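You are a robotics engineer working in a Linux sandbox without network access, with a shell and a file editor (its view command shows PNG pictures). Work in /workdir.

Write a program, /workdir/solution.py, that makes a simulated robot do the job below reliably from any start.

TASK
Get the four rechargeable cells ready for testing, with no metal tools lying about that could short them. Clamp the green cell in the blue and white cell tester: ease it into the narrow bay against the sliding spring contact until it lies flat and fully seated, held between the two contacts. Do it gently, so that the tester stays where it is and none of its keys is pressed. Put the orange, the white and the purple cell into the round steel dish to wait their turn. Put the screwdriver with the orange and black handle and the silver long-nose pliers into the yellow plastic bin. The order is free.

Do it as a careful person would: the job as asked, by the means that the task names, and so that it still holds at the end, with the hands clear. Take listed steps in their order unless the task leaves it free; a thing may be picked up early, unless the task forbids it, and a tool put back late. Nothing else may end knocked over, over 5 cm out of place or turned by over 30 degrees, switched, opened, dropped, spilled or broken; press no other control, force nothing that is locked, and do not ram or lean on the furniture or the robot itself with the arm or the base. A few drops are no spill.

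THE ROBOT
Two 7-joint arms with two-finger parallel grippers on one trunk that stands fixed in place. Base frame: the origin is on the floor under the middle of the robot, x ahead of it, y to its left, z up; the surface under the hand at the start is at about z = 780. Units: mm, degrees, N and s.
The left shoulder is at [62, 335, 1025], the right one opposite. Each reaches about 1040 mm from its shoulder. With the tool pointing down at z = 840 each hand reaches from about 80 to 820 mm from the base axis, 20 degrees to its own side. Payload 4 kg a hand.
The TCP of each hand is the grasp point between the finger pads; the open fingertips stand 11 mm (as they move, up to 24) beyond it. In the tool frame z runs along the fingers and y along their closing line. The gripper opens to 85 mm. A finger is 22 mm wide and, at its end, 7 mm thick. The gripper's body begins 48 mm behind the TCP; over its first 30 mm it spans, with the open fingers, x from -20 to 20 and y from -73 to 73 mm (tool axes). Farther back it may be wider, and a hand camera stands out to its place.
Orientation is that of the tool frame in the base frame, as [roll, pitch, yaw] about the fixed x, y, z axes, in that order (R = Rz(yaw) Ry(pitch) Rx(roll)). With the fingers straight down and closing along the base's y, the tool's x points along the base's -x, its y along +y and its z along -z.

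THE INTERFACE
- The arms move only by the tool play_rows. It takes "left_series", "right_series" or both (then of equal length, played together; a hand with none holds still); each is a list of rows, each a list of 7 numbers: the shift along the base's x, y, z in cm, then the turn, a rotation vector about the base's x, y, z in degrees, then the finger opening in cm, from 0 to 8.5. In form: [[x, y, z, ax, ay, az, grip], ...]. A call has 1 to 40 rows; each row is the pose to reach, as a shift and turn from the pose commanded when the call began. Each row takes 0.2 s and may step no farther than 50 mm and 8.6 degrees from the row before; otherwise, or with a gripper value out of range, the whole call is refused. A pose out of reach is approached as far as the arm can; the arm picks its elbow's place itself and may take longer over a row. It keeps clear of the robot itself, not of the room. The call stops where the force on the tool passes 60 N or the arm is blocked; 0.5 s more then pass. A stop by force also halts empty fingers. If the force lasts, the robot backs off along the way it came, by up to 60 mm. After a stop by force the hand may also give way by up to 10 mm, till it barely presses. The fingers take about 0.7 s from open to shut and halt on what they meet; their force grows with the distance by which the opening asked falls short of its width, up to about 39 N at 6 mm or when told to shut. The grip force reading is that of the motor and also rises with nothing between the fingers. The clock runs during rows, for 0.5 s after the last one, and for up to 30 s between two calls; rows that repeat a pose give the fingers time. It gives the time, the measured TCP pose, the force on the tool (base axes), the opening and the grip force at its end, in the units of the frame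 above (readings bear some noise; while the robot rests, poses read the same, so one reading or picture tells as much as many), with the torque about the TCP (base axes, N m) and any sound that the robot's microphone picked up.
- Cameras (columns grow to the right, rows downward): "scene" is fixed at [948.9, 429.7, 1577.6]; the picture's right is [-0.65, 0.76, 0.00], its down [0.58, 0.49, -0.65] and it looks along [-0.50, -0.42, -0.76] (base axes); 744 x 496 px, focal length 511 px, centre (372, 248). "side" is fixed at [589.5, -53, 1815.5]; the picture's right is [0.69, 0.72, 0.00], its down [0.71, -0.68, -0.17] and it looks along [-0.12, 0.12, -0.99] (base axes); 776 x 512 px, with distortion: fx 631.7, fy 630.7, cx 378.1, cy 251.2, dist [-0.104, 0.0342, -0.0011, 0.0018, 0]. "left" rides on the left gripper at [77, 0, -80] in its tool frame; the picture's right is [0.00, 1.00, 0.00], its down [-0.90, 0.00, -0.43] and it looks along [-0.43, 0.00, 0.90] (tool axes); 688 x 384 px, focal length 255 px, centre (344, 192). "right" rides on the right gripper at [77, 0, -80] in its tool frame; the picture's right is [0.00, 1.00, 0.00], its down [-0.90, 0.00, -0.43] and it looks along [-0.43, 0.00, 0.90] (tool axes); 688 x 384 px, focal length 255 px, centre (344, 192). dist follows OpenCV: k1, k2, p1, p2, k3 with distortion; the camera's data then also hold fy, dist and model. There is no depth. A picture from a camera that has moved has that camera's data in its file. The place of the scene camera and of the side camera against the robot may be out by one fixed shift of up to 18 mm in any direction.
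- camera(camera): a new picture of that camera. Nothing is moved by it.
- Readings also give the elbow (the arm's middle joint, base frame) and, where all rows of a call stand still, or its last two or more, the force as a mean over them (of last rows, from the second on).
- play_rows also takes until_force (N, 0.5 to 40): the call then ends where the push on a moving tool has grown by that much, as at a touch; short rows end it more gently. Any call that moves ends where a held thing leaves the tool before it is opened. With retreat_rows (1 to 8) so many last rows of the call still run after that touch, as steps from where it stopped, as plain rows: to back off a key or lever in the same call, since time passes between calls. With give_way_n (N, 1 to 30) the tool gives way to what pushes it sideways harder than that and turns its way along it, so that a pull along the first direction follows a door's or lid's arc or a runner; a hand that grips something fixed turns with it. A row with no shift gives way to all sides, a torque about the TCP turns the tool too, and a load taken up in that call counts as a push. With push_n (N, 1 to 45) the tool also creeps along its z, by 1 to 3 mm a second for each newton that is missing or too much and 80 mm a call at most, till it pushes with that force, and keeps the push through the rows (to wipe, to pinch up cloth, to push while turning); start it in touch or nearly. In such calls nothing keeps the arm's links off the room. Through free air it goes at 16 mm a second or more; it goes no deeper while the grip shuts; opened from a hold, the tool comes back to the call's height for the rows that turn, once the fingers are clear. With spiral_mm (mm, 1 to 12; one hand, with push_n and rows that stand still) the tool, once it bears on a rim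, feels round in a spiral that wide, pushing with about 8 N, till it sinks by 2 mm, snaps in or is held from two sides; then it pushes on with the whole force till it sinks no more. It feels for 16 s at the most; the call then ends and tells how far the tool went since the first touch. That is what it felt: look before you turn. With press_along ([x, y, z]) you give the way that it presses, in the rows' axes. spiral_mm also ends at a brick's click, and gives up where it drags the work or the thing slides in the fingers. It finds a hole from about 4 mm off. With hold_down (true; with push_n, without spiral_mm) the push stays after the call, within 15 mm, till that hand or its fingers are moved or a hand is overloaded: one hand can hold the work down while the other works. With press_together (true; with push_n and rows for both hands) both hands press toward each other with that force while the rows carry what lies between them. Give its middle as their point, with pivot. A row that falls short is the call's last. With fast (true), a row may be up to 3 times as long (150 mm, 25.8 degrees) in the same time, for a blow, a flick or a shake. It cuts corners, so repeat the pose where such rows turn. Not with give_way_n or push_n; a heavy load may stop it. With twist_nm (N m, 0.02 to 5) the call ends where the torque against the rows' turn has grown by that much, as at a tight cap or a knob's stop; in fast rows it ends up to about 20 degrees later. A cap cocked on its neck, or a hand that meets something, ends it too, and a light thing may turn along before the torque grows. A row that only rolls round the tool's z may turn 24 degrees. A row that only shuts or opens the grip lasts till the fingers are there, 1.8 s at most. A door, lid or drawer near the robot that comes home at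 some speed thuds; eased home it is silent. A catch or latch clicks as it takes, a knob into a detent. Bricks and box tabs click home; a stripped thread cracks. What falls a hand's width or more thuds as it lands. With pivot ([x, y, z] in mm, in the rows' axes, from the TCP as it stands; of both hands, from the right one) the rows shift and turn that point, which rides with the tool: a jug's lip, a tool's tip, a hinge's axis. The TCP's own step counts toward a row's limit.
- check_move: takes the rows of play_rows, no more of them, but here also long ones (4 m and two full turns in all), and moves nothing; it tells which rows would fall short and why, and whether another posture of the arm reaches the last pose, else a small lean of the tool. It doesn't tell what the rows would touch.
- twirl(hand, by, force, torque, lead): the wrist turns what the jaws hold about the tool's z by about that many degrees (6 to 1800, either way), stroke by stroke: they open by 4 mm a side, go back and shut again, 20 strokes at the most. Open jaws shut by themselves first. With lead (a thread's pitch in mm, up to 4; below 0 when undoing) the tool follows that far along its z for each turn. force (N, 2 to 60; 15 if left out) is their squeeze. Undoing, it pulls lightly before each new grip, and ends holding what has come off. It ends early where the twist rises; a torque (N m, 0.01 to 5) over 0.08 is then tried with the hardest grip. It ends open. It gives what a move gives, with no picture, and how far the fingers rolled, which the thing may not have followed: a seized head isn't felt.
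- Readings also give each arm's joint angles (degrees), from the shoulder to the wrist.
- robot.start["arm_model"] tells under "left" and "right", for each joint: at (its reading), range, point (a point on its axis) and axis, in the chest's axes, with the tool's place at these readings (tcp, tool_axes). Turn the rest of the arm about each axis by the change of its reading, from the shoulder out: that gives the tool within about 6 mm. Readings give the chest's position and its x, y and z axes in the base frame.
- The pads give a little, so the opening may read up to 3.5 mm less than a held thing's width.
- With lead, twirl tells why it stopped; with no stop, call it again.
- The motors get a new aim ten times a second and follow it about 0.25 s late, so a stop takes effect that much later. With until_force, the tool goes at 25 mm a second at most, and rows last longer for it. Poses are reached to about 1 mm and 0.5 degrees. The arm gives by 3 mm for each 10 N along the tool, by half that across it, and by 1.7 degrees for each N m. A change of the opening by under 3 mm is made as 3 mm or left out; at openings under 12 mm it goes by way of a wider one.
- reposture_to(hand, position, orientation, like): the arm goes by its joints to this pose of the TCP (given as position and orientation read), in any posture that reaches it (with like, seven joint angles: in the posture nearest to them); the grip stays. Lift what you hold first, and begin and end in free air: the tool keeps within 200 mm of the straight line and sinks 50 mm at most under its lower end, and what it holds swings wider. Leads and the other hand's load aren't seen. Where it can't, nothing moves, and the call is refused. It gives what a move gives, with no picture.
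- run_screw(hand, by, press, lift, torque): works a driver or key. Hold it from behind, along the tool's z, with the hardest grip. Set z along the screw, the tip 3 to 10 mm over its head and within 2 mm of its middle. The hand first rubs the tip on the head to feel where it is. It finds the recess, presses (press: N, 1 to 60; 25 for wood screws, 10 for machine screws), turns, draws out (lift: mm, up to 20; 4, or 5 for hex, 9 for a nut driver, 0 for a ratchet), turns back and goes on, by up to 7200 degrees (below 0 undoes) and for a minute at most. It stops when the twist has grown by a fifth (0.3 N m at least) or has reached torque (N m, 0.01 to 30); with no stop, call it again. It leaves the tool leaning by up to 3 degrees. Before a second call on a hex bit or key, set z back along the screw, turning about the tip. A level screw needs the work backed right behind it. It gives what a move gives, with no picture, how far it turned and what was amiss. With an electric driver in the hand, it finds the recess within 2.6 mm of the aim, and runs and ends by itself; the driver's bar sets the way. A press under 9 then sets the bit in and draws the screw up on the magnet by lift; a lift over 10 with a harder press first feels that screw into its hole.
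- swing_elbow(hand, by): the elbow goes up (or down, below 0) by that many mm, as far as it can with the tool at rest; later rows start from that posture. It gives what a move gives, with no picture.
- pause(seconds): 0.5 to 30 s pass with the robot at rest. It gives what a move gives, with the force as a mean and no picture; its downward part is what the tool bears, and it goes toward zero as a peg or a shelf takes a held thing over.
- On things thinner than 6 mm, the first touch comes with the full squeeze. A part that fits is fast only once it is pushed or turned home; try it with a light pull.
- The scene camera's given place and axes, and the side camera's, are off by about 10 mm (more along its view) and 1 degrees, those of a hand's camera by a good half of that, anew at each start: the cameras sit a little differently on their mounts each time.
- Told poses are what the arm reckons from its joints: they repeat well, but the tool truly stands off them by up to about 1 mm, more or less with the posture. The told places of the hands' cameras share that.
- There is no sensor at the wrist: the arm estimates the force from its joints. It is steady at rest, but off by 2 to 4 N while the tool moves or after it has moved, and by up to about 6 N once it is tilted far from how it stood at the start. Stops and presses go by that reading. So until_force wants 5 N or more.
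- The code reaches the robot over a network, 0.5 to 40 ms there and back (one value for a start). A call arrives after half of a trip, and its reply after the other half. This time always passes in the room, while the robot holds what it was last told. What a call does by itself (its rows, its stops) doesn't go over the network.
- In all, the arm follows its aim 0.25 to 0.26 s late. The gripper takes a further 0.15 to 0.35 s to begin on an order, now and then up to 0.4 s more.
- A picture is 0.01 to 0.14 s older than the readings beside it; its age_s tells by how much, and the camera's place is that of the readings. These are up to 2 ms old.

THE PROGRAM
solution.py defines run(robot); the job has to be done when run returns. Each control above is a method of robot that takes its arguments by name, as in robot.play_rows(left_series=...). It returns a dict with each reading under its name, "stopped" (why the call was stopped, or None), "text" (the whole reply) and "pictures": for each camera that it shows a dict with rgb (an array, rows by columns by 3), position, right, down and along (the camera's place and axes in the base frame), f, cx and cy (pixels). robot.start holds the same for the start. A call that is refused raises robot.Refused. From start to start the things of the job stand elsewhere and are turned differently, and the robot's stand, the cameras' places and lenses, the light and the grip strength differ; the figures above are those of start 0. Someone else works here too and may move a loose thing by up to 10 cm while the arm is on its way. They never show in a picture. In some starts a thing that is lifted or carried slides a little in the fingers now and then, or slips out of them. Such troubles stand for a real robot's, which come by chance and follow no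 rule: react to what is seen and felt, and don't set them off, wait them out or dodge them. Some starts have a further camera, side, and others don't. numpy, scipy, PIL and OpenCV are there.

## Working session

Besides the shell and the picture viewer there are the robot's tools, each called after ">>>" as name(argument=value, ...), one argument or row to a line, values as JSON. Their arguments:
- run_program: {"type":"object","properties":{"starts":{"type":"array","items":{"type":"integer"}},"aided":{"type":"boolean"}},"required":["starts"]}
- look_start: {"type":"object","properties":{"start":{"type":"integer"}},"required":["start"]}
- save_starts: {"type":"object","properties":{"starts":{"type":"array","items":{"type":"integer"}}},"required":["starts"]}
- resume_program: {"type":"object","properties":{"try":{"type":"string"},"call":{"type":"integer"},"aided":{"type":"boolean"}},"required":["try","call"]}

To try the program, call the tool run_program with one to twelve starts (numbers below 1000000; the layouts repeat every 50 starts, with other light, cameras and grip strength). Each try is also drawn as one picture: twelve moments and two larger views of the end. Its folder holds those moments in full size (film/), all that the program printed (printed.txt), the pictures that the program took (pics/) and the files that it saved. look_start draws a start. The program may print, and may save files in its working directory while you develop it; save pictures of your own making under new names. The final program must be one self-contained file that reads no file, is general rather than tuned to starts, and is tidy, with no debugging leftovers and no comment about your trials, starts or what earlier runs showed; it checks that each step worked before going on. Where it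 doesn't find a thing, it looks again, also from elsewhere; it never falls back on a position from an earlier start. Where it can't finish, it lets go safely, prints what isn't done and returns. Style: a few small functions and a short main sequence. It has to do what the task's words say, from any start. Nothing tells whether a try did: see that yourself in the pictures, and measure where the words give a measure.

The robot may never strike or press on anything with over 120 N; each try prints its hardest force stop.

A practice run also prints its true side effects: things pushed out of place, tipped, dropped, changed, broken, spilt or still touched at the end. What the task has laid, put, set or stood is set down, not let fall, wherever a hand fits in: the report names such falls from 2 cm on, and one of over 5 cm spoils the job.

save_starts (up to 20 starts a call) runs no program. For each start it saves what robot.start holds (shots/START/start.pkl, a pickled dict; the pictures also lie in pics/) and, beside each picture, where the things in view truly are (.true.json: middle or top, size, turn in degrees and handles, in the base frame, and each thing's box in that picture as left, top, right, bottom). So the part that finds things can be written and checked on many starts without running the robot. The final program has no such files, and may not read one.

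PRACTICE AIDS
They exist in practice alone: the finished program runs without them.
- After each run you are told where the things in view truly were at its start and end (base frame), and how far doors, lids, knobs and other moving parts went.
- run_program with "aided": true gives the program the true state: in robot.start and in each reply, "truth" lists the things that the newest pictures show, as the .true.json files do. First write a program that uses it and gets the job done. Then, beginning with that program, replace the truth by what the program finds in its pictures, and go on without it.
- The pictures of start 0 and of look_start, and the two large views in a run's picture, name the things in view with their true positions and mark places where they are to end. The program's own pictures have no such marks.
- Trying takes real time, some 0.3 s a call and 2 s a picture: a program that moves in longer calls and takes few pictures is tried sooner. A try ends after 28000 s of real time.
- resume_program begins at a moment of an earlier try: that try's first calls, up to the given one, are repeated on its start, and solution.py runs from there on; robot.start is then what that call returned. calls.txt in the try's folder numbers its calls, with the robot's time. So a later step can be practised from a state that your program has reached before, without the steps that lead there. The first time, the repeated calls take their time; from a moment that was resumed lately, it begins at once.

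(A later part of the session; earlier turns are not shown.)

>>> run_program(
  starts=[35,36,37,38,39,40],
)

```text
start 35: the program ran to its end; ended at 599 s after 231 calls; force stops 0; side effects: none; picture: runs/042_start35/film.png
truly, at the start (base frame, mm): green rechargeable cell middle [266.0, 46.0, 787.0], turned 96.0 degrees; cell tester bay top [414.0, -107.0, 798.0], turned -78.0 degrees; orange rechargeable cell middle [280.0, -29.0, 787.0], turned -80.0 degrees; steel parts dish middle [565.0, 226.0, 801.0], turned 105.0 degrees; white rechargeable cell middle [600.0, -50.0, 787.0], turned -90.0 degrees; purple rechargeable cell middle [370.0, -10.0, 787.0], turned -90.0 degrees; cross screwdriver middle [513.0, 41.0, 795.0], turned 175.0 degrees; hardware bin middle [302.0, 180.0, 842.0], turned -93.0 degrees; long-nose pliers middle [752.0, 236.0, 783.0], turned -67.0 degrees; tester spring contact middle [390.0, -112.0, 804.0], slid to -0.0 (shut 0.0, open 4.0); tester off button middle [408.0, -129.0, 800.0], slid to -0.0 (shut 0.0, open 2.0); tester zero button middle [420.0, -126.0, 800.0], slid to -0.0 (shut 0.0, open 2.0); tester hold button middle [432.0, -125.0, 800.0], slid to -0.0 (shut 0.0, open 2.0); tester test button middle [445.0, -123.0, 800.0], slid to -0.0 (shut 0.0, open 2.0); tester on button middle [459.0, -121.0, 800.0], slid to -0.0 (shut 0.0, open 2.0); blue and white cell tester middle [455.0, -110.0, 795.0], turned -90.0 degrees
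truly, at the end (base frame, mm): green rechargeable cell middle [414.0, -108.0, 805.0], turned 102.0 degrees; cell tester bay top [413.0, -108.0, 798.0], turned -78.0 degrees; orange rechargeable cell middle [532.0, 236.0, 801.0], turned 34.0 degrees; steel parts dish middle [565.0, 226.0, 801.0], turned 105.0 degrees; white rechargeable cell middle [553.0, 195.0, 801.0], turned 135.0 degrees; purple rechargeable cell middle [587.0, 250.0, 801.0], turned -25.0 degrees; cross screwdriver middle [301.0, 189.0, 800.0], turned 27.0 degrees; hardware bin middle [302.0, 180.0, 842.0], turned -93.0 degrees; long-nose pliers middle [322.0, 215.0, 787.0], turned 62.0 degrees; red link wire middle [278.0, -460.0, 849.0]; black link wire middle [270.0, -456.0, 846.0]; red link wire middle [281.0, -449.0, 846.0]; black link wire middle [284.0, -461.0, 839.0]; fan wire middle [316.0, -480.0, 839.0]; red meter wire middle [325.0, -486.0, 835.0]; black meter wire middle [328.0, -487.0, 834.0]
truly, parts that move: tester spring contact slides from 0 (shut) to 4 (open) mm: -0 at the start, -0 to 0.5 on the way, 0.5 at the end; tester off button slides from 0 (shut) to 2 (open) mm: -0 at the start, -0 to -0 on the way, -0 at the end; tester zero button slides from 0 (shut) to 2 (open) mm: -0 at the start, -0 to -0 on the way, -0 at the end; tester hold button slides from 0 (shut) to 2 (open) mm: -0 at the start, -0 to -0 on the way, -0 at the end; tester test button slides from 0 (shut) to 2 (open) mm: -0 at the start, -0 to -0 on the way, -0 at the end; tester on button slides from 0 (shut) to 2 (open) mm: -0 at the start, -0 to -0 on the way, -0 at the end; pliers handle turns from 0 (shut) to 28 (open) degrees: -0 at the start, -0 to 19.1 on the way, 15.8 at the end; mains fan rotor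 turns from 0 (shut) to 360 (open) degrees: -0 at the start, -0 to -0 on the way, -0 at the end
pliers: the fingers met something
pliers: the pliers moved

start 36: the program ran to its end; ended at 530 s after 219 calls; force stops 0; side effects: none; picture: runs/042_start36/film.png
truly, at the start (base frame, mm): green rechargeable cell middle [333.0, -28.0, 787.0], turned -49.0 degrees; cell tester bay top [464.0, -157.0, 798.0], turned -78.0 degrees; orange rechargeable cell middle [342.0, -90.0, 787.0], turned -77.0 degrees; steel parts dish middle [595.0, 154.0, 801.0], turned 87.0 degrees; white rechargeable cell middle [664.0, -101.0, 787.0], turned -73.0 degrees; purple rechargeable cell middle [453.0, -53.0, 787.0], turned -76.0 degrees; cross screwdriver middle [580.0, 10.0, 795.0], turned -10.0 degrees; hardware bin middle [363.0, 145.0, 842.0], turned 97.0 degrees; long-nose pliers middle [751.0, 55.0, 783.0], turned 19.0 degrees; inlet wire middle [364.0, -293.0, 817.0]; earth wire middle [375.0, -283.0, 806.0]; tester off button middle [458.0, -179.0, 800.0], slid to -0.0 (shut 0.0, open 2.0); tester zero button middle [470.0, -176.0, 800.0], slid to -0.0 (shut 0.0, open 2.0); tester hold button middle [482.0, -175.0, 800.0], slid to -0.0 (shut 0.0, open 2.0); tester test button middle [495.0, -173.0, 800.0], slid to -0.0 (shut 0.0, open 2.0); mains fan rotor middle [323.0, -253.0, 800.0], turned to -0.0 degrees (shut 0.0, open 360.0)
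truly, at the end (base frame, mm): green rechargeable cell middle [467.0, -155.0, 805.0], turned -79.0 degrees; cell tester bay top [467.0, -156.0, 798.0], turned -79.0 degrees; orange rechargeable cell middle [620.0, 162.0, 801.0], turned 46.0 degrees; steel parts dish middle [595.0, 154.0, 801.0], turned 87.0 degrees; white rechargeable cell middle [603.0, 115.0, 801.0], turned 145.0 degrees; purple rechargeable cell middle [594.0, 193.0, 801.0], turned -35.0 degrees; cross screwdriver middle [365.0, 202.0, 792.0], turned -178.0 degrees; hardware bin middle [363.0, 145.0, 842.0], turned 97.0 degrees; long-nose pliers middle [386.0, 150.0, 787.0], turned 64.0 degrees; red link wire middle [328.0, -510.0, 849.0]; black link wire middle [320.0, -506.0, 846.0]; red link wire middle [331.0, -499.0, 846.0]; black link wire middle [334.0, -511.0, 839.0]; yellow control board middle [273.0, -500.0, 815.0], turned -90.0 degrees; fan wire middle [366.0, -530.0, 839.0]; sensor wire middle [397.0, -432.0, 835.0]
truly, parts that move: tester off button slides from 0 (shut) to 2 (open) mm: -0 at the start, -0 to -0 on the way, -0 at the end; tester zero button slides from 0 (shut) to 2 (open) mm: -0 at the start, -0 to -0 on the way, -0 at the end; tester hold button slides from 0 (shut) to 2 (open) mm: -0 at the start, -0 to -0 on the way, -0 at the end; tester test button slides from 0 (shut) to 2 (open) mm: -0 at the start, -0 to -0 on the way, -0 at the end; mains fan rotor turns from 0 (shut) to 360 (open) degrees: -0 at the start, -0 to -0 on the way, -0 at the end; pliers handle turns from 0 (shut) to 28 (open) degrees: -0 at the start, -0 to -0 on the way, 0 at the end; tester on button slides from 0 (shut) to 2 (open) mm: -0 at the start, -0 to -0 on the way, -0 at the end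; tester spring contact slides from 0 (shut) to 4 (open) mm: -0 at the start, -0 to 0.5 on the way, 0.5 at the end

start 37: the program ran to its end; ended at 586 s after 247 calls; force stops 0; side effects: none; picture: runs/042_start37/film.png
truly, at the start (base frame, mm): green rechargeable cell middle [330.0, 10.0, 787.0], turned -90.0 degrees; cell tester bay top [464.0, -157.0, 798.0], turned -78.0 degrees; orange rechargeable cell middle [297.0, -76.0, 787.0], turned 180.0 degrees; steel parts dish middle [620.0, 160.0, 801.0], turned -90.0 degrees; white rechargeable cell middle [629.0, -91.0, 787.0], turned 132.0 degrees; purple rechargeable cell middle [476.0, -50.0, 787.0], turned 81.0 degrees; cross screwdriver middle [533.0, 13.0, 795.0], turned 170.0 degrees; hardware bin middle [385.0, 165.0, 842.0], turned -90.0 degrees; long-nose pliers middle [779.0, 62.0, 783.0], turned 7.0 degrees; inlet wire middle [364.0, -293.0, 817.0]; tester off button middle [458.0, -179.0, 800.0], slid to -0.0 (shut 0.0, open 2.0); earth wire middle [375.0, -283.0, 806.0]; tester zero button middle [470.0, -176.0, 800.0], slid to -0.0 (shut 0.0, open 2.0); tester hold button middle [482.0, -175.0, 800.0], slid to -0.0 (shut 0.0, open 2.0); brown live wire middle [362.0, -296.0, 806.0]; mains fan rotor middle [323.0, -253.0, 800.0], turned to -0.0 degrees (shut 0.0, open 360.0)
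truly, at the end (base frame, mm): green rechargeable cell middle [465.0, -156.0, 805.0], turned -79.0 degrees; cell tester bay top [464.0, -156.0, 798.0], turned -79.0 degrees; orange rechargeable cell middle [591.0, 192.0, 801.0], turned 113.0 degrees; steel parts dish middle [620.0, 160.0, 801.0], turned -90.0 degrees; white rechargeable cell middle [594.0, 135.0, 801.0], turned 93.0 degrees; purple rechargeable cell middle [649.0, 177.0, 801.0], turned 93.0 degrees; cross screwdriver middle [382.0, 132.0, 799.0], turned -17.0 degrees; hardware bin middle [385.0, 165.0, 842.0], turned -90.0 degrees; long-nose pliers middle [398.0, 183.0, 787.0], turned 86.0 degrees; red link wire middle [328.0, -510.0, 849.0]; black link wire middle [320.0, -506.0, 846.0]; red link wire middle [331.0, -499.0, 846.0]; black link wire middle [334.0, -511.0, 839.0]; yellow control board middle [273.0, -500.0, 815.0], turned -90.0 degrees; fan wire middle [366.0, -530.0, 839.0]; sensor wire middle [397.0, -432.0, 835.0]
truly, parts that move: tester off button slides from 0 (shut) to 2 (open) mm: -0 at the start, -0 to -0 on the way, -0 at the end; tester zero button slides from 0 (shut) to 2 (open) mm: -0 at the start, -0 to -0 on the way, -0 at the end; tester hold button slides from 0 (shut) to 2 (open) mm: -0 at the start, -0 to -0 on the way, -0 at the end; mains fan rotor turns from 0 (shut) to 360 (open) degrees: -0 at the start, -0 to -0 on the way, -0 at the end; pliers handle turns from 0 (shut) to 28 (open) degrees: -0 at the start, -0 to -0 on the way, -0 at the end; tester on button slides from 0 (shut) to 2 (open) mm: -0 at the start, -0 to -0 on the way, -0 at the end; tester test button slides from 0 (shut) to 2 (open) mm: -0 at the start, -0 to -0 on the way, -0 at the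 end; tester spring contact slides from 0 (shut) to 4 (open) mm: -0 at the start, -0 to 0.5 on the way, 0.5 at the end
screwdriver: the fingers did not take it
screwdriver: the screwdriver moved

start 38: the program ran to its end; ended at 548 s after 235 calls; force stops 0; side effects: none; picture: runs/042_start38/film.png
truly, at the start (base frame, mm): green rechargeable cell middle [329.0, 37.0, 787.0], turned -67.0 degrees; cell tester bay top [464.0, -107.0, 798.0], turned -78.0 degrees; orange rechargeable cell middle [294.0, -24.0, 787.0], turned -62.0 degrees; steel parts dish middle [620.0, 210.0, 801.0], turned -90.0 degrees; white rechargeable cell middle [650.0, -50.0, 787.0], turned -90.0 degrees; purple rechargeable cell middle [456.0, -16.0, 787.0], turned 44.0 degrees; cross screwdriver middle [607.0, 56.0, 795.0], turned 152.0 degrees; hardware bin middle [385.0, 215.0, 842.0], turned -90.0 degrees; long-nose pliers middle [779.0, 144.0, 783.0], turned 15.0 degrees; tester spring contact middle [440.0, -112.0, 804.0], slid to -0.0 (shut 0.0, open 4.0); tester off button middle [458.0, -129.0, 800.0], slid to -0.0 (shut 0.0, open 2.0); tester zero button middle [470.0, -126.0, 800.0], slid to -0.0 (shut 0.0, open 2.0); tester hold button middle [482.0, -125.0, 800.0], slid to -0.0 (shut 0.0, open 2.0); tester test button middle [495.0, -123.0, 800.0], slid to -0.0 (shut 0.0, open 2.0); inlet wire middle [364.0, -243.0, 817.0]; tester on button middle [509.0, -121.0, 800.0], slid to -0.0 (shut 0.0, open 2.0)
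truly, at the end (base frame, mm): green rechargeable cell middle [464.0, -106.0, 805.0], turned -78.0 degrees; cell tester bay top [463.0, -106.0, 798.0], turned -78.0 degrees; orange rechargeable cell middle [659.0, 199.0, 801.0], turned -30.0 degrees; steel parts dish middle [620.0, 210.0, 801.0], turned -90.0 degrees; white rechargeable cell middle [640.0, 240.0, 801.0], turned -70.0 degrees; purple rechargeable cell middle [599.0, 183.0, 801.0], turned 110.0 degrees; cross screwdriver middle [384.0, 187.0, 799.0], turned -22.0 degrees; hardware bin middle [385.0, 215.0, 842.0], turned -90.0 degrees; long-nose pliers middle [402.0, 222.0, 787.0], turned 67.0 degrees; red link wire middle [328.0, -460.0, 849.0]; black link wire middle [320.0, -456.0, 846.0]; red link wire middle [331.0, -449.0, 846.0]; black link wire middle [334.0, -461.0, 839.0]; yellow control board middle [273.0, -450.0, 815.0], turned -90.0 degrees; fan wire middle [366.0, -480.0, 839.0]; red meter wire middle [375.0, -486.0, 835.0]
truly, parts that move: tester spring contact slides from 0 (shut) to 4 (open) mm: -0 at the start, -0 to 0.9 on the way, 0.5 at the end; tester off button slides from 0 (shut) to 2 (open) mm: -0 at the start, -0 to -0 on the way, -0 at the end; tester zero button slides from 0 (shut) to 2 (open) mm: -0 at the start, -0 to -0 on the way, -0 at the end; tester hold button slides from 0 (shut) to 2 (open) mm: -0 at the start, -0 to -0 on the way, -0 at the end; tester test button slides from 0 (shut) to 2 (open) mm: -0 at the start, -0 to -0 on the way, -0 at the end; tester on button slides from 0 (shut) to 2 (open) mm: -0 at the start, -0 to -0 on the way, -0 at the end; pliers handle turns from 0 (shut) to 28 (open) degrees: -0 at the start, -0 to -0 on the way, -0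 at the end; mains fan rotor turns from 0 (shut) to 360 (open) degrees: -0 at the start, -0 to -0 on the way, -0 at the end

start 39: the program ran to its end; ended at 560 s after 236 calls; force stops 0; side effects: none; picture: runs/042_start39/film.png
truly, at the start (base frame, mm): green rechargeable cell middle [380.0, -40.0, 787.0], turned -90.0 degrees; cell tester bay top [514.0, -207.0, 798.0], turned -78.0 degrees; orange rechargeable cell middle [378.0, -116.0, 787.0], turned 32.0 degrees; steel parts dish middle [662.0, 91.0, 801.0], turned 72.0 degrees; white rechargeable cell middle [676.0, -154.0, 787.0], turned 158.0 degrees; purple rechargeable cell middle [470.0, -110.0, 787.0], turned -90.0 degrees; cross screwdriver middle [657.0, -58.0, 795.0], turned -3.0 degrees; hardware bin middle [389.0, 102.0, 842.0], turned -86.0 degrees; long-nose pliers middle [810.0, 40.0, 783.0], turned 0.0 degrees; mains fan rotor middle [373.0, -303.0, 800.0], turned to -0.0 degrees (shut 0.0, open 360.0); inlet wire middle [414.0, -343.0, 817.0]; shielding bag with spare parts middle [456.0, -230.0, 786.0], turned -90.0 degrees; earth wire middle [425.0, -333.0, 806.0]; tester off button middle [508.0, -229.0, 800.0], slid to -0.0 (shut 0.0, open 2.0); black mains panel middle [367.0, -307.0, 799.0], turned -90.0 degrees
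truly, at the end (base frame, mm): green rechargeable cell middle [515.0, -207.0, 805.0], turned -78.0 degrees; cell tester bay top [515.0, -207.0, 798.0], turned -78.0 degrees; orange rechargeable cell middle [660.0, 59.0, 801.0], turned 50.0 degrees; steel parts dish middle [662.0, 91.0, 801.0], turned 72.0 degrees; white rechargeable cell middle [631.0, 94.0, 801.0], turned 111.0 degrees; purple rechargeable cell middle [700.0, 104.0, 801.0], turned -130.0 degrees; cross screwdriver middle [387.0, 126.0, 804.0], turned 25.0 degrees; hardware bin middle [389.0, 102.0, 842.0], turned -86.0 degrees; long-nose pliers middle [401.0, 122.0, 787.0], turned 81.0 degrees; black link wire middle [370.0, -556.0, 846.0]; red link wire middle [378.0, -560.0, 849.0]; red link wire middle [381.0, -549.0, 846.0]; yellow control board middle [323.0, -550.0, 815.0], turned -90.0 degrees; black link wire middle [384.0, -561.0, 839.0]; sensor wire middle [447.0, -482.0, 835.0]; switch wire middle [368.0, -392.0, 800.0]
truly, parts that move: mains fan rotor turns from 0 (shut) to 360 (open) degrees: -0 at the start, -0 to -0 on the way, -0 at the end; tester off button slides from 0 (shut) to 2 (open) mm: -0 at the start, -0 to -0 on the way, -0 at the end; pliers handle turns from 0 (shut) to 28 (open) degrees: -0 at the start, -0 to 0.2 on the way, 0.2 at the end; tester zero button slides from 0 (shut) to 2 (open) mm: -0 at the start, -0 to -0 on the way, -0 at the end; tester hold button slides from 0 (shut) to 2 (open) mm: -0 at the start, -0 to -0 on the way, -0 at the end; tester on button slides from 0 (shut) to 2 (open) mm: -0 at the start, -0 to -0 on the way, -0 at the end; tester test button slides from 0 (shut) to 2 (open) mm: -0 at the start, -0 to -0 on the way, -0 at the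 end; tester spring contact slides from 0 (shut) to 4 (open) mm: -0 at the start, -0 to 0.7 on the way, 0.5 at the end
pliers: the hand met something
pliers: it has slipped from the fingers
pliers: lost sight of the pliers

start 40: the program ran to its end; ended at 581 s after 235 calls; force stops 0; side effects: none; picture: runs/042_start40/film.png
truly, at the start (base frame, mm): green rechargeable cell middle [264.0, -36.0, 787.0], turned -121.0 degrees; cell tester bay top [414.0, -207.0, 798.0], turned -78.0 degrees; orange rechargeable cell middle [242.0, -119.0, 787.0], turned 162.0 degrees; steel parts dish middle [570.0, 110.0, 801.0], turned -90.0 degrees; white rechargeable cell middle [600.0, -150.0, 787.0], turned -90.0 degrees; purple rechargeable cell middle [350.0, -91.0, 787.0], turned -122.0 degrees; cross screwdriver middle [540.0, -68.0, 795.0], turned -156.0 degrees; hardware bin middle [335.0, 115.0, 842.0], turned -90.0 degrees; long-nose pliers middle [728.0, 33.0, 783.0], turned -162.0 degrees; inlet wire middle [314.0, -343.0, 817.0]; tester off button middle [408.0, -229.0, 800.0], slid to -0.0 (shut 0.0, open 2.0); earth wire middle [325.0, -333.0, 806.0]; mains fan rotor middle [273.0, -303.0, 800.0], turned to -0.0 degrees (shut 0.0, open 360.0); tester zero button middle [420.0, -226.0, 800.0], slid to -0.0 (shut 0.0, open 2.0); brown live wire middle [312.0, -346.0, 806.0]; tester hold button middle [432.0, -225.0, 800.0], slid to -0.0 (shut 0.0, open 2.0)
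truly, at the end (base frame, mm): green rechargeable cell middle [414.0, -207.0, 805.0], turned -78.0 degrees; cell tester bay top [413.0, -207.0, 798.0], turned -78.0 degrees; orange rechargeable cell middle [567.0, 78.0, 801.0], turned -11.0 degrees; steel parts dish middle [570.0, 110.0, 801.0], turned -90.0 degrees; white rechargeable cell middle [602.0, 102.0, 801.0], turned -130.0 degrees; purple rechargeable cell middle [540.0, 120.0, 801.0], turned 49.0 degrees; cross screwdriver middle [327.0, 59.0, 792.0], turned -4.0 degrees; hardware bin middle [335.0, 115.0, 842.0], turned -90.0 degrees; long-nose pliers middle [315.0, 107.0, 787.0], turned -131.0 degrees; red link wire middle [278.0, -560.0, 849.0]; red link wire middle [281.0, -549.0, 846.0]; black link wire middle [270.0, -556.0, 846.0]; sensor wire middle [347.0, -482.0, 835.0]; black link wire middle [284.0, -561.0, 839.0]; fan wire middle [316.0, -580.0, 839.0]; red meter wire middle [325.0, -586.0, 835.0]
truly, parts that move: tester off button slides from 0 (shut) to 2 (open) mm: -0 at the start, -0 to -0 on the way, -0 at the end; mains fan rotor turns from 0 (shut) to 360 (open) degrees: -0 at the start, -0 to -0 on the way, -0 at the end; tester zero button slides from 0 (shut) to 2 (open) mm: -0 at the start, -0 to -0 on the way, -0 at the end; tester hold button slides from 0 (shut) to 2 (open) mm: -0 at the start, -0 to -0 on the way, -0 at the end; pliers handle turns from 0 (shut) to 28 (open) degrees: -0 at the start, -0 to -0 on the way, -0 at the end; tester test button slides from 0 (shut) to 2 (open) mm: -0 at the start, -0 to -0 on the way, -0 at the end; tester on button slides from 0 (shut) to 2 (open) mm: -0 at the start, -0 to -0 on the way, -0 at the end; tester spring contact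 slides from 0 (shut) to 4 (open) mm: -0 at the start, -0 to 1 on the way, 0.5 at the end
```

```bash
cd /workdir; md5sum solution.py dev/final_candidate.py; wc -l solution.py; ls runs | tail -12
```

```text
88e24a549859c040cfd1e5fcb126a409  solution.py
88e24a549859c040cfd1e5fcb126a409  dev/final_candidate.py
1013 solution.py
041_start105
041_start107
041_start108
041_start109
041_start111
041_start113
042_start35
042_start36
042_start37
042_start38
042_start39
042_start40
```

View /workdir/runs/042_start35/film.png

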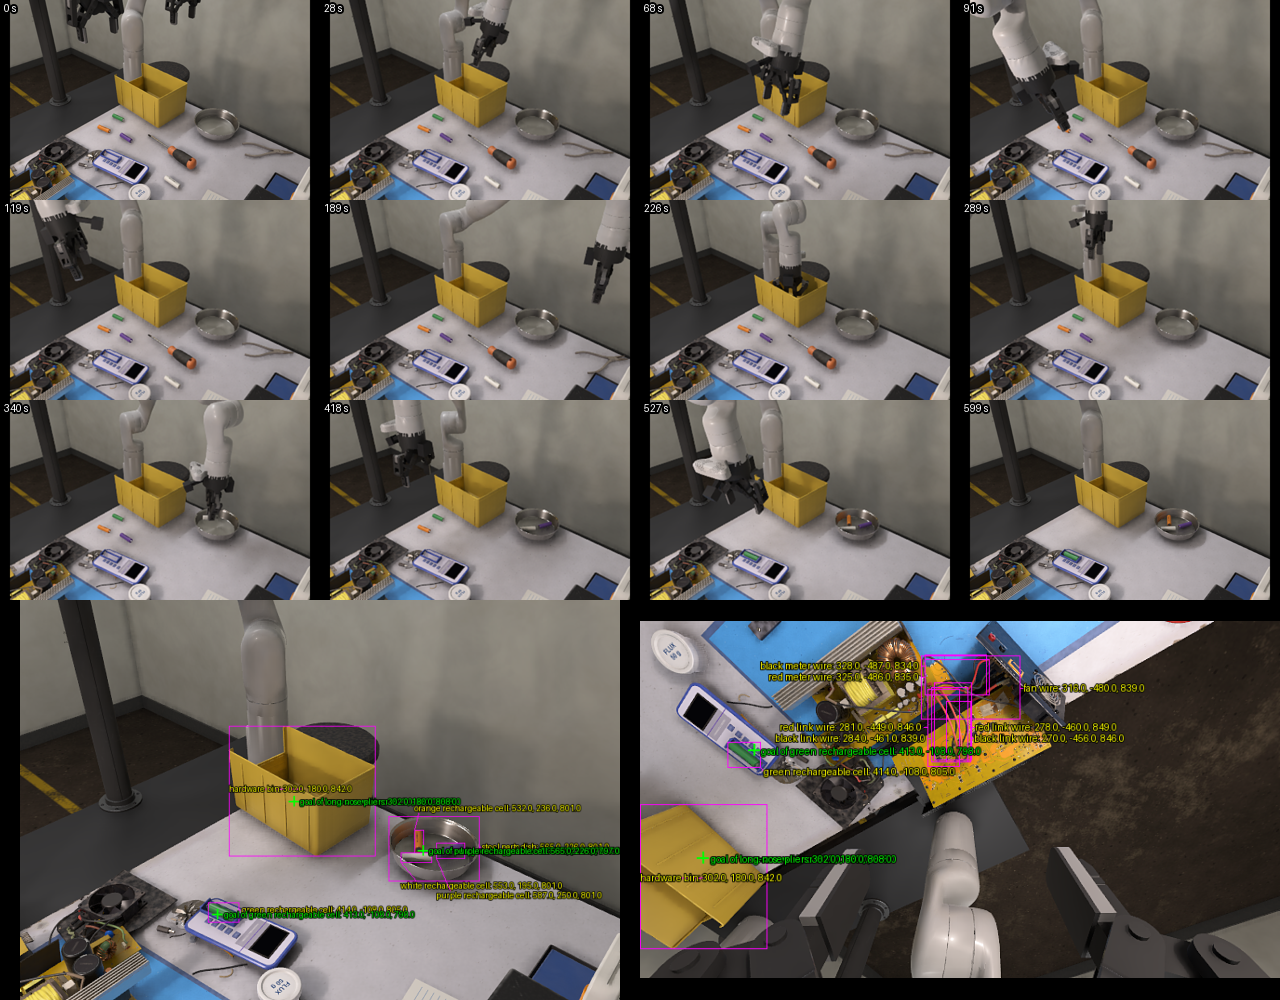

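>>> run_program(
  starts=[41,42,43,44,45],
)

```text
start 41: the program ran to its end; ended at 511 s after 217 calls; force stops 0; side effects: none; picture: runs/043_start41/film.png
truly, at the start (base frame, mm): green rechargeable cell middle [373.0, 71.0, 787.0], turned 108.0 degrees; cell tester bay top [464.0, -107.0, 798.0], turned -78.0 degrees; orange rechargeable cell middle [351.0, -21.0, 787.0], turned -14.0 degrees; steel parts dish middle [620.0, 210.0, 801.0], turned -90.0 degrees; white rechargeable cell middle [645.0, -34.0, 787.0], turned -147.0 degrees; purple rechargeable cell middle [407.0, 3.0, 787.0], turned 165.0 degrees; cross screwdriver middle [580.0, 60.0, 795.0], turned -10.0 degrees; hardware bin middle [385.0, 215.0, 842.0], turned -90.0 degrees; long-nose pliers middle [773.0, 101.0, 783.0], turned 20.0 degrees; inlet wire middle [364.0, -243.0, 817.0]; earth wire middle [375.0, -233.0, 806.0]; mains fan rotor middle [323.0, -203.0, 800.0], turned to -0.0 degrees (shut 0.0, open 360.0); tester spring contact middle [440.0, -112.0, 804.0], slid to -0.0 (shut 0.0, open 4.0); brown live wire middle [362.0, -246.0, 806.0]; tester off button middle [458.0, -129.0, 800.0], slid to -0.0 (shut 0.0, open 2.0); black mains panel middle [317.0, -207.0, 799.0], turned -90.0 degrees
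truly, at the end (base frame, mm): green rechargeable cell middle [464.0, -107.0, 805.0], turned 102.0 degrees; cell tester bay top [464.0, -108.0, 798.0], turned -78.0 degrees; orange rechargeable cell middle [628.0, 246.0, 801.0], turned 30.0 degrees; steel parts dish middle [620.0, 210.0, 801.0], turned -90.0 degrees; white rechargeable cell middle [657.0, 210.0, 801.0], turned -50.0 degrees; purple rechargeable cell middle [597.0, 202.0, 801.0], turned 70.0 degrees; cross screwdriver middle [382.0, 187.0, 800.0], turned -24.0 degrees; hardware bin middle [385.0, 215.0, 842.0], turned -90.0 degrees; long-nose pliers middle [402.0, 221.0, 787.0], turned 66.0 degrees; red link wire middle [328.0, -460.0, 849.0]; black link wire middle [320.0, -456.0, 846.0]; red link wire middle [331.0, -449.0, 846.0]; black link wire middle [334.0, -461.0, 839.0]; yellow control board middle [273.0, -450.0, 815.0], turned -90.0 degrees; fan wire middle [366.0, -480.0, 839.0]; red meter wire middle [375.0, -486.0, 835.0]
truly, parts that move: mains fan rotor turns from 0 (shut) to 360 (open) degrees: -0 at the start, -0 to -0 on the way, -0 at the end; tester spring contact slides from 0 (shut) to 4 (open) mm: -0 at the start, -0 to 0.5 on the way, 0.5 at the end; tester off button slides from 0 (shut) to 2 (open) mm: -0 at the start, -0 to -0 on the way, -0 at the end; pliers handle turns from 0 (shut) to 28 (open) degrees: -0 at the start, -0 to -0 on the way, -0 at the end; alcohol spray trigger turns from 0 (shut) to 20 (open) degrees: -0 at the start, -0 to -0 on the way, -0 at the end; tester on button slides from 0 (shut) to 2 (open) mm: -0 at the start, -0 to -0 on the way, -0 at the end; tester test button slides from 0 (shut) to 2 (open) mm: -0 at the start, -0 to -0 on the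 way, -0 at the end; tester hold button slides from 0 (shut) to 2 (open) mm: -0 at the start, -0 to -0 on the way, -0 at the end

start 42: the program ran to its end; ended at 531 s after 226 calls; force stops 0; side effects: none; picture: runs/043_start42/film.png
truly, at the start (base frame, mm): green rechargeable cell middle [334.0, -3.0, 787.0], turned -64.0 degrees; cell tester bay top [464.0, -157.0, 798.0], turned -78.0 degrees; orange rechargeable cell middle [310.0, -80.0, 787.0], turned -90.0 degrees; steel parts dish middle [573.0, 190.0, 801.0], turned 174.0 degrees; white rechargeable cell middle [650.0, -100.0, 787.0], turned -90.0 degrees; purple rechargeable cell middle [446.0, -69.0, 787.0], turned 63.0 degrees; cross screwdriver middle [515.0, 30.0, 795.0], turned 11.0 degrees; hardware bin middle [343.0, 178.0, 842.0], turned -82.0 degrees; long-nose pliers middle [760.0, 90.0, 783.0], turned 0.0 degrees; inlet wire middle [364.0, -293.0, 817.0]; tester spring contact middle [440.0, -162.0, 804.0], slid to -0.0 (shut 0.0, open 4.0); mains fan rotor middle [323.0, -253.0, 800.0], turned to -0.0 degrees (shut 0.0, open 360.0); earth wire middle [375.0, -283.0, 806.0]; brown live wire middle [362.0, -296.0, 806.0]; tester off button middle [458.0, -179.0, 800.0], slid to -0.0 (shut 0.0, open 2.0); shielding bag with spare parts middle [406.0, -180.0, 786.0], turned -90.0 degrees
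truly, at the end (base frame, mm): green rechargeable cell middle [464.0, -157.0, 805.0], turned -78.0 degrees; cell tester bay top [464.0, -157.0, 798.0], turned -78.0 degrees; orange rechargeable cell middle [544.0, 198.0, 801.0], turned -148.0 degrees; steel parts dish middle [573.0, 190.0, 801.0], turned 174.0 degrees; white rechargeable cell middle [546.0, 163.0, 801.0], turned -87.0 degrees; purple rechargeable cell middle [601.0, 213.0, 801.0], turned 93.0 degrees; cross screwdriver middle [341.0, 120.0, 792.0], turned 2.0 degrees; hardware bin middle [343.0, 178.0, 842.0], turned -82.0 degrees; long-nose pliers middle [352.0, 198.0, 787.0], turned 95.0 degrees; red link wire middle [328.0, -510.0, 849.0]; black link wire middle [320.0, -506.0, 846.0]; red link wire middle [331.0, -499.0, 846.0]; black link wire middle [334.0, -511.0, 839.0]; yellow control board middle [273.0, -500.0, 815.0], turned -90.0 degrees; fan wire middle [366.0, -530.0, 839.0]; sensor wire middle [397.0, -432.0, 835.0]
truly, parts that move: tester spring contact slides from 0 (shut) to 4 (open) mm: -0 at the start, -0 to 0.8 on the way, 0.5 at the end; mains fan rotor turns from 0 (shut) to 360 (open) degrees: -0 at the start, -0 to -0 on the way, -0 at the end; tester off button slides from 0 (shut) to 2 (open) mm: -0 at the start, -0 to -0 on the way, -0 at the end; pliers handle turns from 0 (shut) to 28 (open) degrees: -0 at the start, -0 to 1.1 on the way, 1.1 at the end; tester zero button slides from 0 (shut) to 2 (open) mm: -0 at the start, -0 to -0 on the way, -0 at the end; tester hold button slides from 0 (shut) to 2 (open) mm: -0 at the start, -0 to -0 on the way, -0 at the end; tester on button slides from 0 (shut) to 2 (open) mm: -0 at the start, -0 to -0 on the way, -0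 at the end; tester test button slides from 0 (shut) to 2 (open) mm: -0 at the start, -0 to -0 on the way, -0 at the end
pliers: the pliers moved

start 43: the program ran to its end; ended at 542 s after 219 calls; force stops 0; side effects: none; picture: runs/043_start43/film.png
truly, at the start (base frame, mm): green rechargeable cell middle [340.0, -26.0, 787.0], turned -97.0 degrees; cell tester bay top [464.0, -207.0, 798.0], turned -78.0 degrees; orange rechargeable cell middle [339.0, -131.0, 787.0], turned 124.0 degrees; steel parts dish middle [620.0, 110.0, 801.0], turned -90.0 degrees; white rechargeable cell middle [650.0, -150.0, 787.0], turned -90.0 degrees; purple rechargeable cell middle [402.0, -104.0, 787.0], turned -139.0 degrees; cross screwdriver middle [578.0, -56.0, 795.0], turned -28.0 degrees; hardware bin middle [351.0, 107.0, 842.0], turned 85.0 degrees; long-nose pliers middle [790.0, 42.0, 783.0], turned 5.0 degrees; inlet wire middle [364.0, -343.0, 817.0]; mains fan rotor middle [323.0, -303.0, 800.0], turned to -0.0 degrees (shut 0.0, open 360.0); earth wire middle [375.0, -333.0, 806.0]; brown live wire middle [362.0, -346.0, 806.0]; black mains panel middle [317.0, -307.0, 799.0], turned -90.0 degrees; tester off button middle [458.0, -229.0, 800.0], slid to -0.0 (shut 0.0, open 2.0); shielding bag with spare parts middle [406.0, -230.0, 786.0], turned -90.0 degrees
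truly, at the end (base frame, mm): green rechargeable cell middle [464.0, -206.0, 805.0], turned -78.0 degrees; cell tester bay top [464.0, -207.0, 798.0], turned -78.0 degrees; orange rechargeable cell middle [635.0, 127.0, 801.0], turned -174.0 degrees; steel parts dish middle [620.0, 110.0, 801.0], turned -90.0 degrees; white rechargeable cell middle [616.0, 81.0, 801.0], turned 166.0 degrees; purple rechargeable cell middle [608.0, 145.0, 801.0], turned -14.0 degrees; cross screwdriver middle [356.0, 115.0, 806.0], turned 145.0 degrees; hardware bin middle [351.0, 107.0, 842.0], turned 85.0 degrees; long-nose pliers middle [374.0, 122.0, 787.0], turned 81.0 degrees; black link wire middle [320.0, -556.0, 846.0]; red link wire middle [328.0, -560.0, 849.0]; red link wire middle [331.0, -549.0, 846.0]; black link wire middle [334.0, -561.0, 839.0]; yellow control board middle [273.0, -550.0, 815.0], turned -90.0 degrees; sensor wire middle [397.0, -482.0, 835.0]; fan wire middle [366.0, -580.0, 839.0]
truly, parts that move: mains fan rotor turns from 0 (shut) to 360 (open) degrees: -0 at the start, -0 to -0 on the way, -0 at the end; tester off button slides from 0 (shut) to 2 (open) mm: -0 at the start, -0 to -0 on the way, -0 at the end; pliers handle turns from 0 (shut) to 28 (open) degrees: -0 at the start, -0 to -0 on the way, 0 at the end; tester zero button slides from 0 (shut) to 2 (open) mm: -0 at the start, -0 to -0 on the way, -0 at the end; tester hold button slides from 0 (shut) to 2 (open) mm: -0 at the start, -0 to -0 on the way, -0 at the end; tester test button slides from 0 (shut) to 2 (open) mm: -0 at the start, -0 to -0 on the way, -0 at the end; tester on button slides from 0 (shut) to 2 (open) mm: -0 at the start, -0 to -0 on the way, -0 at the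 end; tester spring contact slides from 0 (shut) to 4 (open) mm: -0 at the start, -0 to 0.4 on the way, 0.4 at the end

start 44: the program ran to its end; ended at 555 s after 233 calls; force stops 0; side effects: none; picture: runs/043_start44/film.png
truly, at the start (base frame, mm): green rechargeable cell middle [383.0, -60.0, 787.0], turned -71.0 degrees; cell tester bay top [464.0, -207.0, 798.0], turned -78.0 degrees; orange rechargeable cell middle [347.0, -118.0, 787.0], turned 159.0 degrees; steel parts dish middle [620.0, 110.0, 801.0], turned -90.0 degrees; white rechargeable cell middle [663.0, -138.0, 787.0], turned -143.0 degrees; purple rechargeable cell middle [420.0, -110.0, 787.0], turned -90.0 degrees; cross screwdriver middle [580.0, -40.0, 795.0], turned -10.0 degrees; hardware bin middle [385.0, 115.0, 842.0], turned -90.0 degrees; long-nose pliers middle [766.0, 14.0, 783.0], turned -155.0 degrees; shielding bag with spare parts middle [406.0, -230.0, 786.0], turned -90.0 degrees; mains fan rotor middle [323.0, -303.0, 800.0], turned to -0.0 degrees (shut 0.0, open 360.0); inlet wire middle [364.0, -343.0, 817.0]; earth wire middle [375.0, -333.0, 806.0]; black barrel plug middle [412.0, -275.0, 785.0], turned -92.0 degrees; brown live wire middle [362.0, -346.0, 806.0]; black mains panel middle [317.0, -307.0, 799.0], turned -90.0 degrees
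truly, at the end (base frame, mm): green rechargeable cell middle [465.0, -207.0, 805.0], turned -78.0 degrees; cell tester bay top [464.0, -207.0, 798.0], turned -78.0 degrees; orange rechargeable cell middle [639.0, 132.0, 801.0], turned -155.0 degrees; steel parts dish middle [620.0, 110.0, 801.0], turned -90.0 degrees; white rechargeable cell middle [628.0, 79.0, 801.0], turned 167.0 degrees; purple rechargeable cell middle [600.0, 143.0, 801.0], turned 166.0 degrees; cross screwdriver middle [374.0, 117.0, 801.0], turned 148.0 degrees; hardware bin middle [385.0, 115.0, 842.0], turned -90.0 degrees; long-nose pliers middle [370.0, 133.0, 787.0], turned -93.0 degrees; black link wire middle [320.0, -556.0, 846.0]; red link wire middle [328.0, -560.0, 849.0]; red link wire middle [331.0, -549.0, 846.0]; black link wire middle [334.0, -561.0, 839.0]; yellow control board middle [273.0, -550.0, 815.0], turned -90.0 degrees; sensor wire middle [397.0, -482.0, 835.0]; fan wire middle [366.0, -580.0, 839.0]
truly, parts that move: mains fan rotor turns from 0 (shut) to 360 (open) degrees: -0 at the start, -0 to -0 on the way, -0 at the end; pliers handle turns from 0 (shut) to 28 (open) degrees: -0 at the start, -0 to 0.7 on the way, 0.4 at the end; tester zero button slides from 0 (shut) to 2 (open) mm: -0 at the start, -0 to -0 on the way, -0 at the end; tester hold button slides from 0 (shut) to 2 (open) mm: -0 at the start, -0 to -0 on the way, -0 at the end; tester on button slides from 0 (shut) to 2 (open) mm: -0 at the start, -0 to -0 on the way, -0 at the end; tester off button slides from 0 (shut) to 2 (open) mm: -0 at the start, -0 to -0 on the way, -0 at the end; tester test button slides from 0 (shut) to 2 (open) mm: -0 at the start, -0 to -0 on the way, -0 at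 the end; tester spring contact slides from 0 (shut) to 4 (open) mm: -0 at the start, -0 to 0.5 on the way, 0.5 at the end
screwdriver: it has slipped from the fingers

start 45: the program ran to its end; ended at 563 s after 240 calls; force stops 0; side effects: none; picture: runs/043_start45/film.png
truly, at the start (base frame, mm): green rechargeable cell middle [280.0, -40.0, 787.0], turned -90.0 degrees; cell tester bay top [414.0, -207.0, 798.0], turned -78.0 degrees; orange rechargeable cell middle [303.0, -110.0, 787.0], turned 68.0 degrees; steel parts dish middle [570.0, 110.0, 801.0], turned -90.0 degrees; white rechargeable cell middle [600.0, -150.0, 787.0], turned -90.0 degrees; purple rechargeable cell middle [395.0, -117.0, 787.0], turned 141.0 degrees; cross screwdriver middle [557.0, -17.0, 795.0], turned -4.0 degrees; hardware bin middle [335.0, 115.0, 842.0], turned -90.0 degrees; long-nose pliers middle [710.0, 40.0, 783.0], turned 0.0 degrees; tester spring contact middle [390.0, -212.0, 804.0], slid to -0.0 (shut 0.0, open 4.0); tester hold button middle [432.0, -225.0, 800.0], slid to -0.0 (shut 0.0, open 2.0); tester zero button middle [420.0, -226.0, 800.0], slid to -0.0 (shut 0.0, open 2.0); tester test button middle [445.0, -223.0, 800.0], slid to -0.0 (shut 0.0, open 2.0); tester off button middle [408.0, -229.0, 800.0], slid to -0.0 (shut 0.0, open 2.0); tester on button middle [459.0, -221.0, 800.0], slid to -0.0 (shut 0.0, open 2.0); blue and white cell tester middle [455.0, -209.0, 795.0], turned -90.0 degrees
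truly, at the end (base frame, mm): green rechargeable cell middle [415.0, -206.0, 805.0], turned -78.0 degrees; cell tester bay top [414.0, -207.0, 798.0], turned -78.0 degrees; orange rechargeable cell middle [557.0, 146.0, 801.0], turned 74.0 degrees; steel parts dish middle [570.0, 110.0, 801.0], turned -90.0 degrees; white rechargeable cell middle [546.0, 93.0, 801.0], turned 114.0 degrees; purple rechargeable cell middle [603.0, 118.0, 801.0], turned 134.0 degrees; cross screwdriver middle [332.0, 141.0, 800.0], turned 23.0 degrees; hardware bin middle [335.0, 115.0, 842.0], turned -90.0 degrees; long-nose pliers middle [348.0, 133.0, 787.0], turned 88.0 degrees; red link wire middle [278.0, -560.0, 849.0]; red link wire middle [281.0, -549.0, 846.0]; black link wire middle [270.0, -556.0, 846.0]; sensor wire middle [347.0, -482.0, 835.0]; black link wire middle [284.0, -561.0, 839.0]; fan wire middle [316.0, -580.0, 839.0]; red meter wire middle [325.0, -586.0, 835.0]
truly, parts that move: tester spring contact slides from 0 (shut) to 4 (open) mm: -0 at the start, -0 to 0.9 on the way, 0.5 at the end; tester hold button slides from 0 (shut) to 2 (open) mm: -0 at the start, -0 to -0 on the way, -0 at the end; tester zero button slides from 0 (shut) to 2 (open) mm: -0 at the start, -0 to -0 on the way, -0 at the end; tester test button slides from 0 (shut) to 2 (open) mm: -0 at the start, -0 to -0 on the way, -0 at the end; tester off button slides from 0 (shut) to 2 (open) mm: -0 at the start, -0 to -0 on the way, -0 at the end; tester on button slides from 0 (shut) to 2 (open) mm: -0 at the start, -0 to -0 on the way, -0 at the end; pliers handle turns from 0 (shut) to 28 (open) degrees: -0 at the start, -0 to -0 on the way, -0 at the end; mains fan rotor turns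 from 0 (shut) to 360 (open) degrees: -0 at the start, -0 to -0 on the way, -0 at the end
pliers: the screwdriver moved
```

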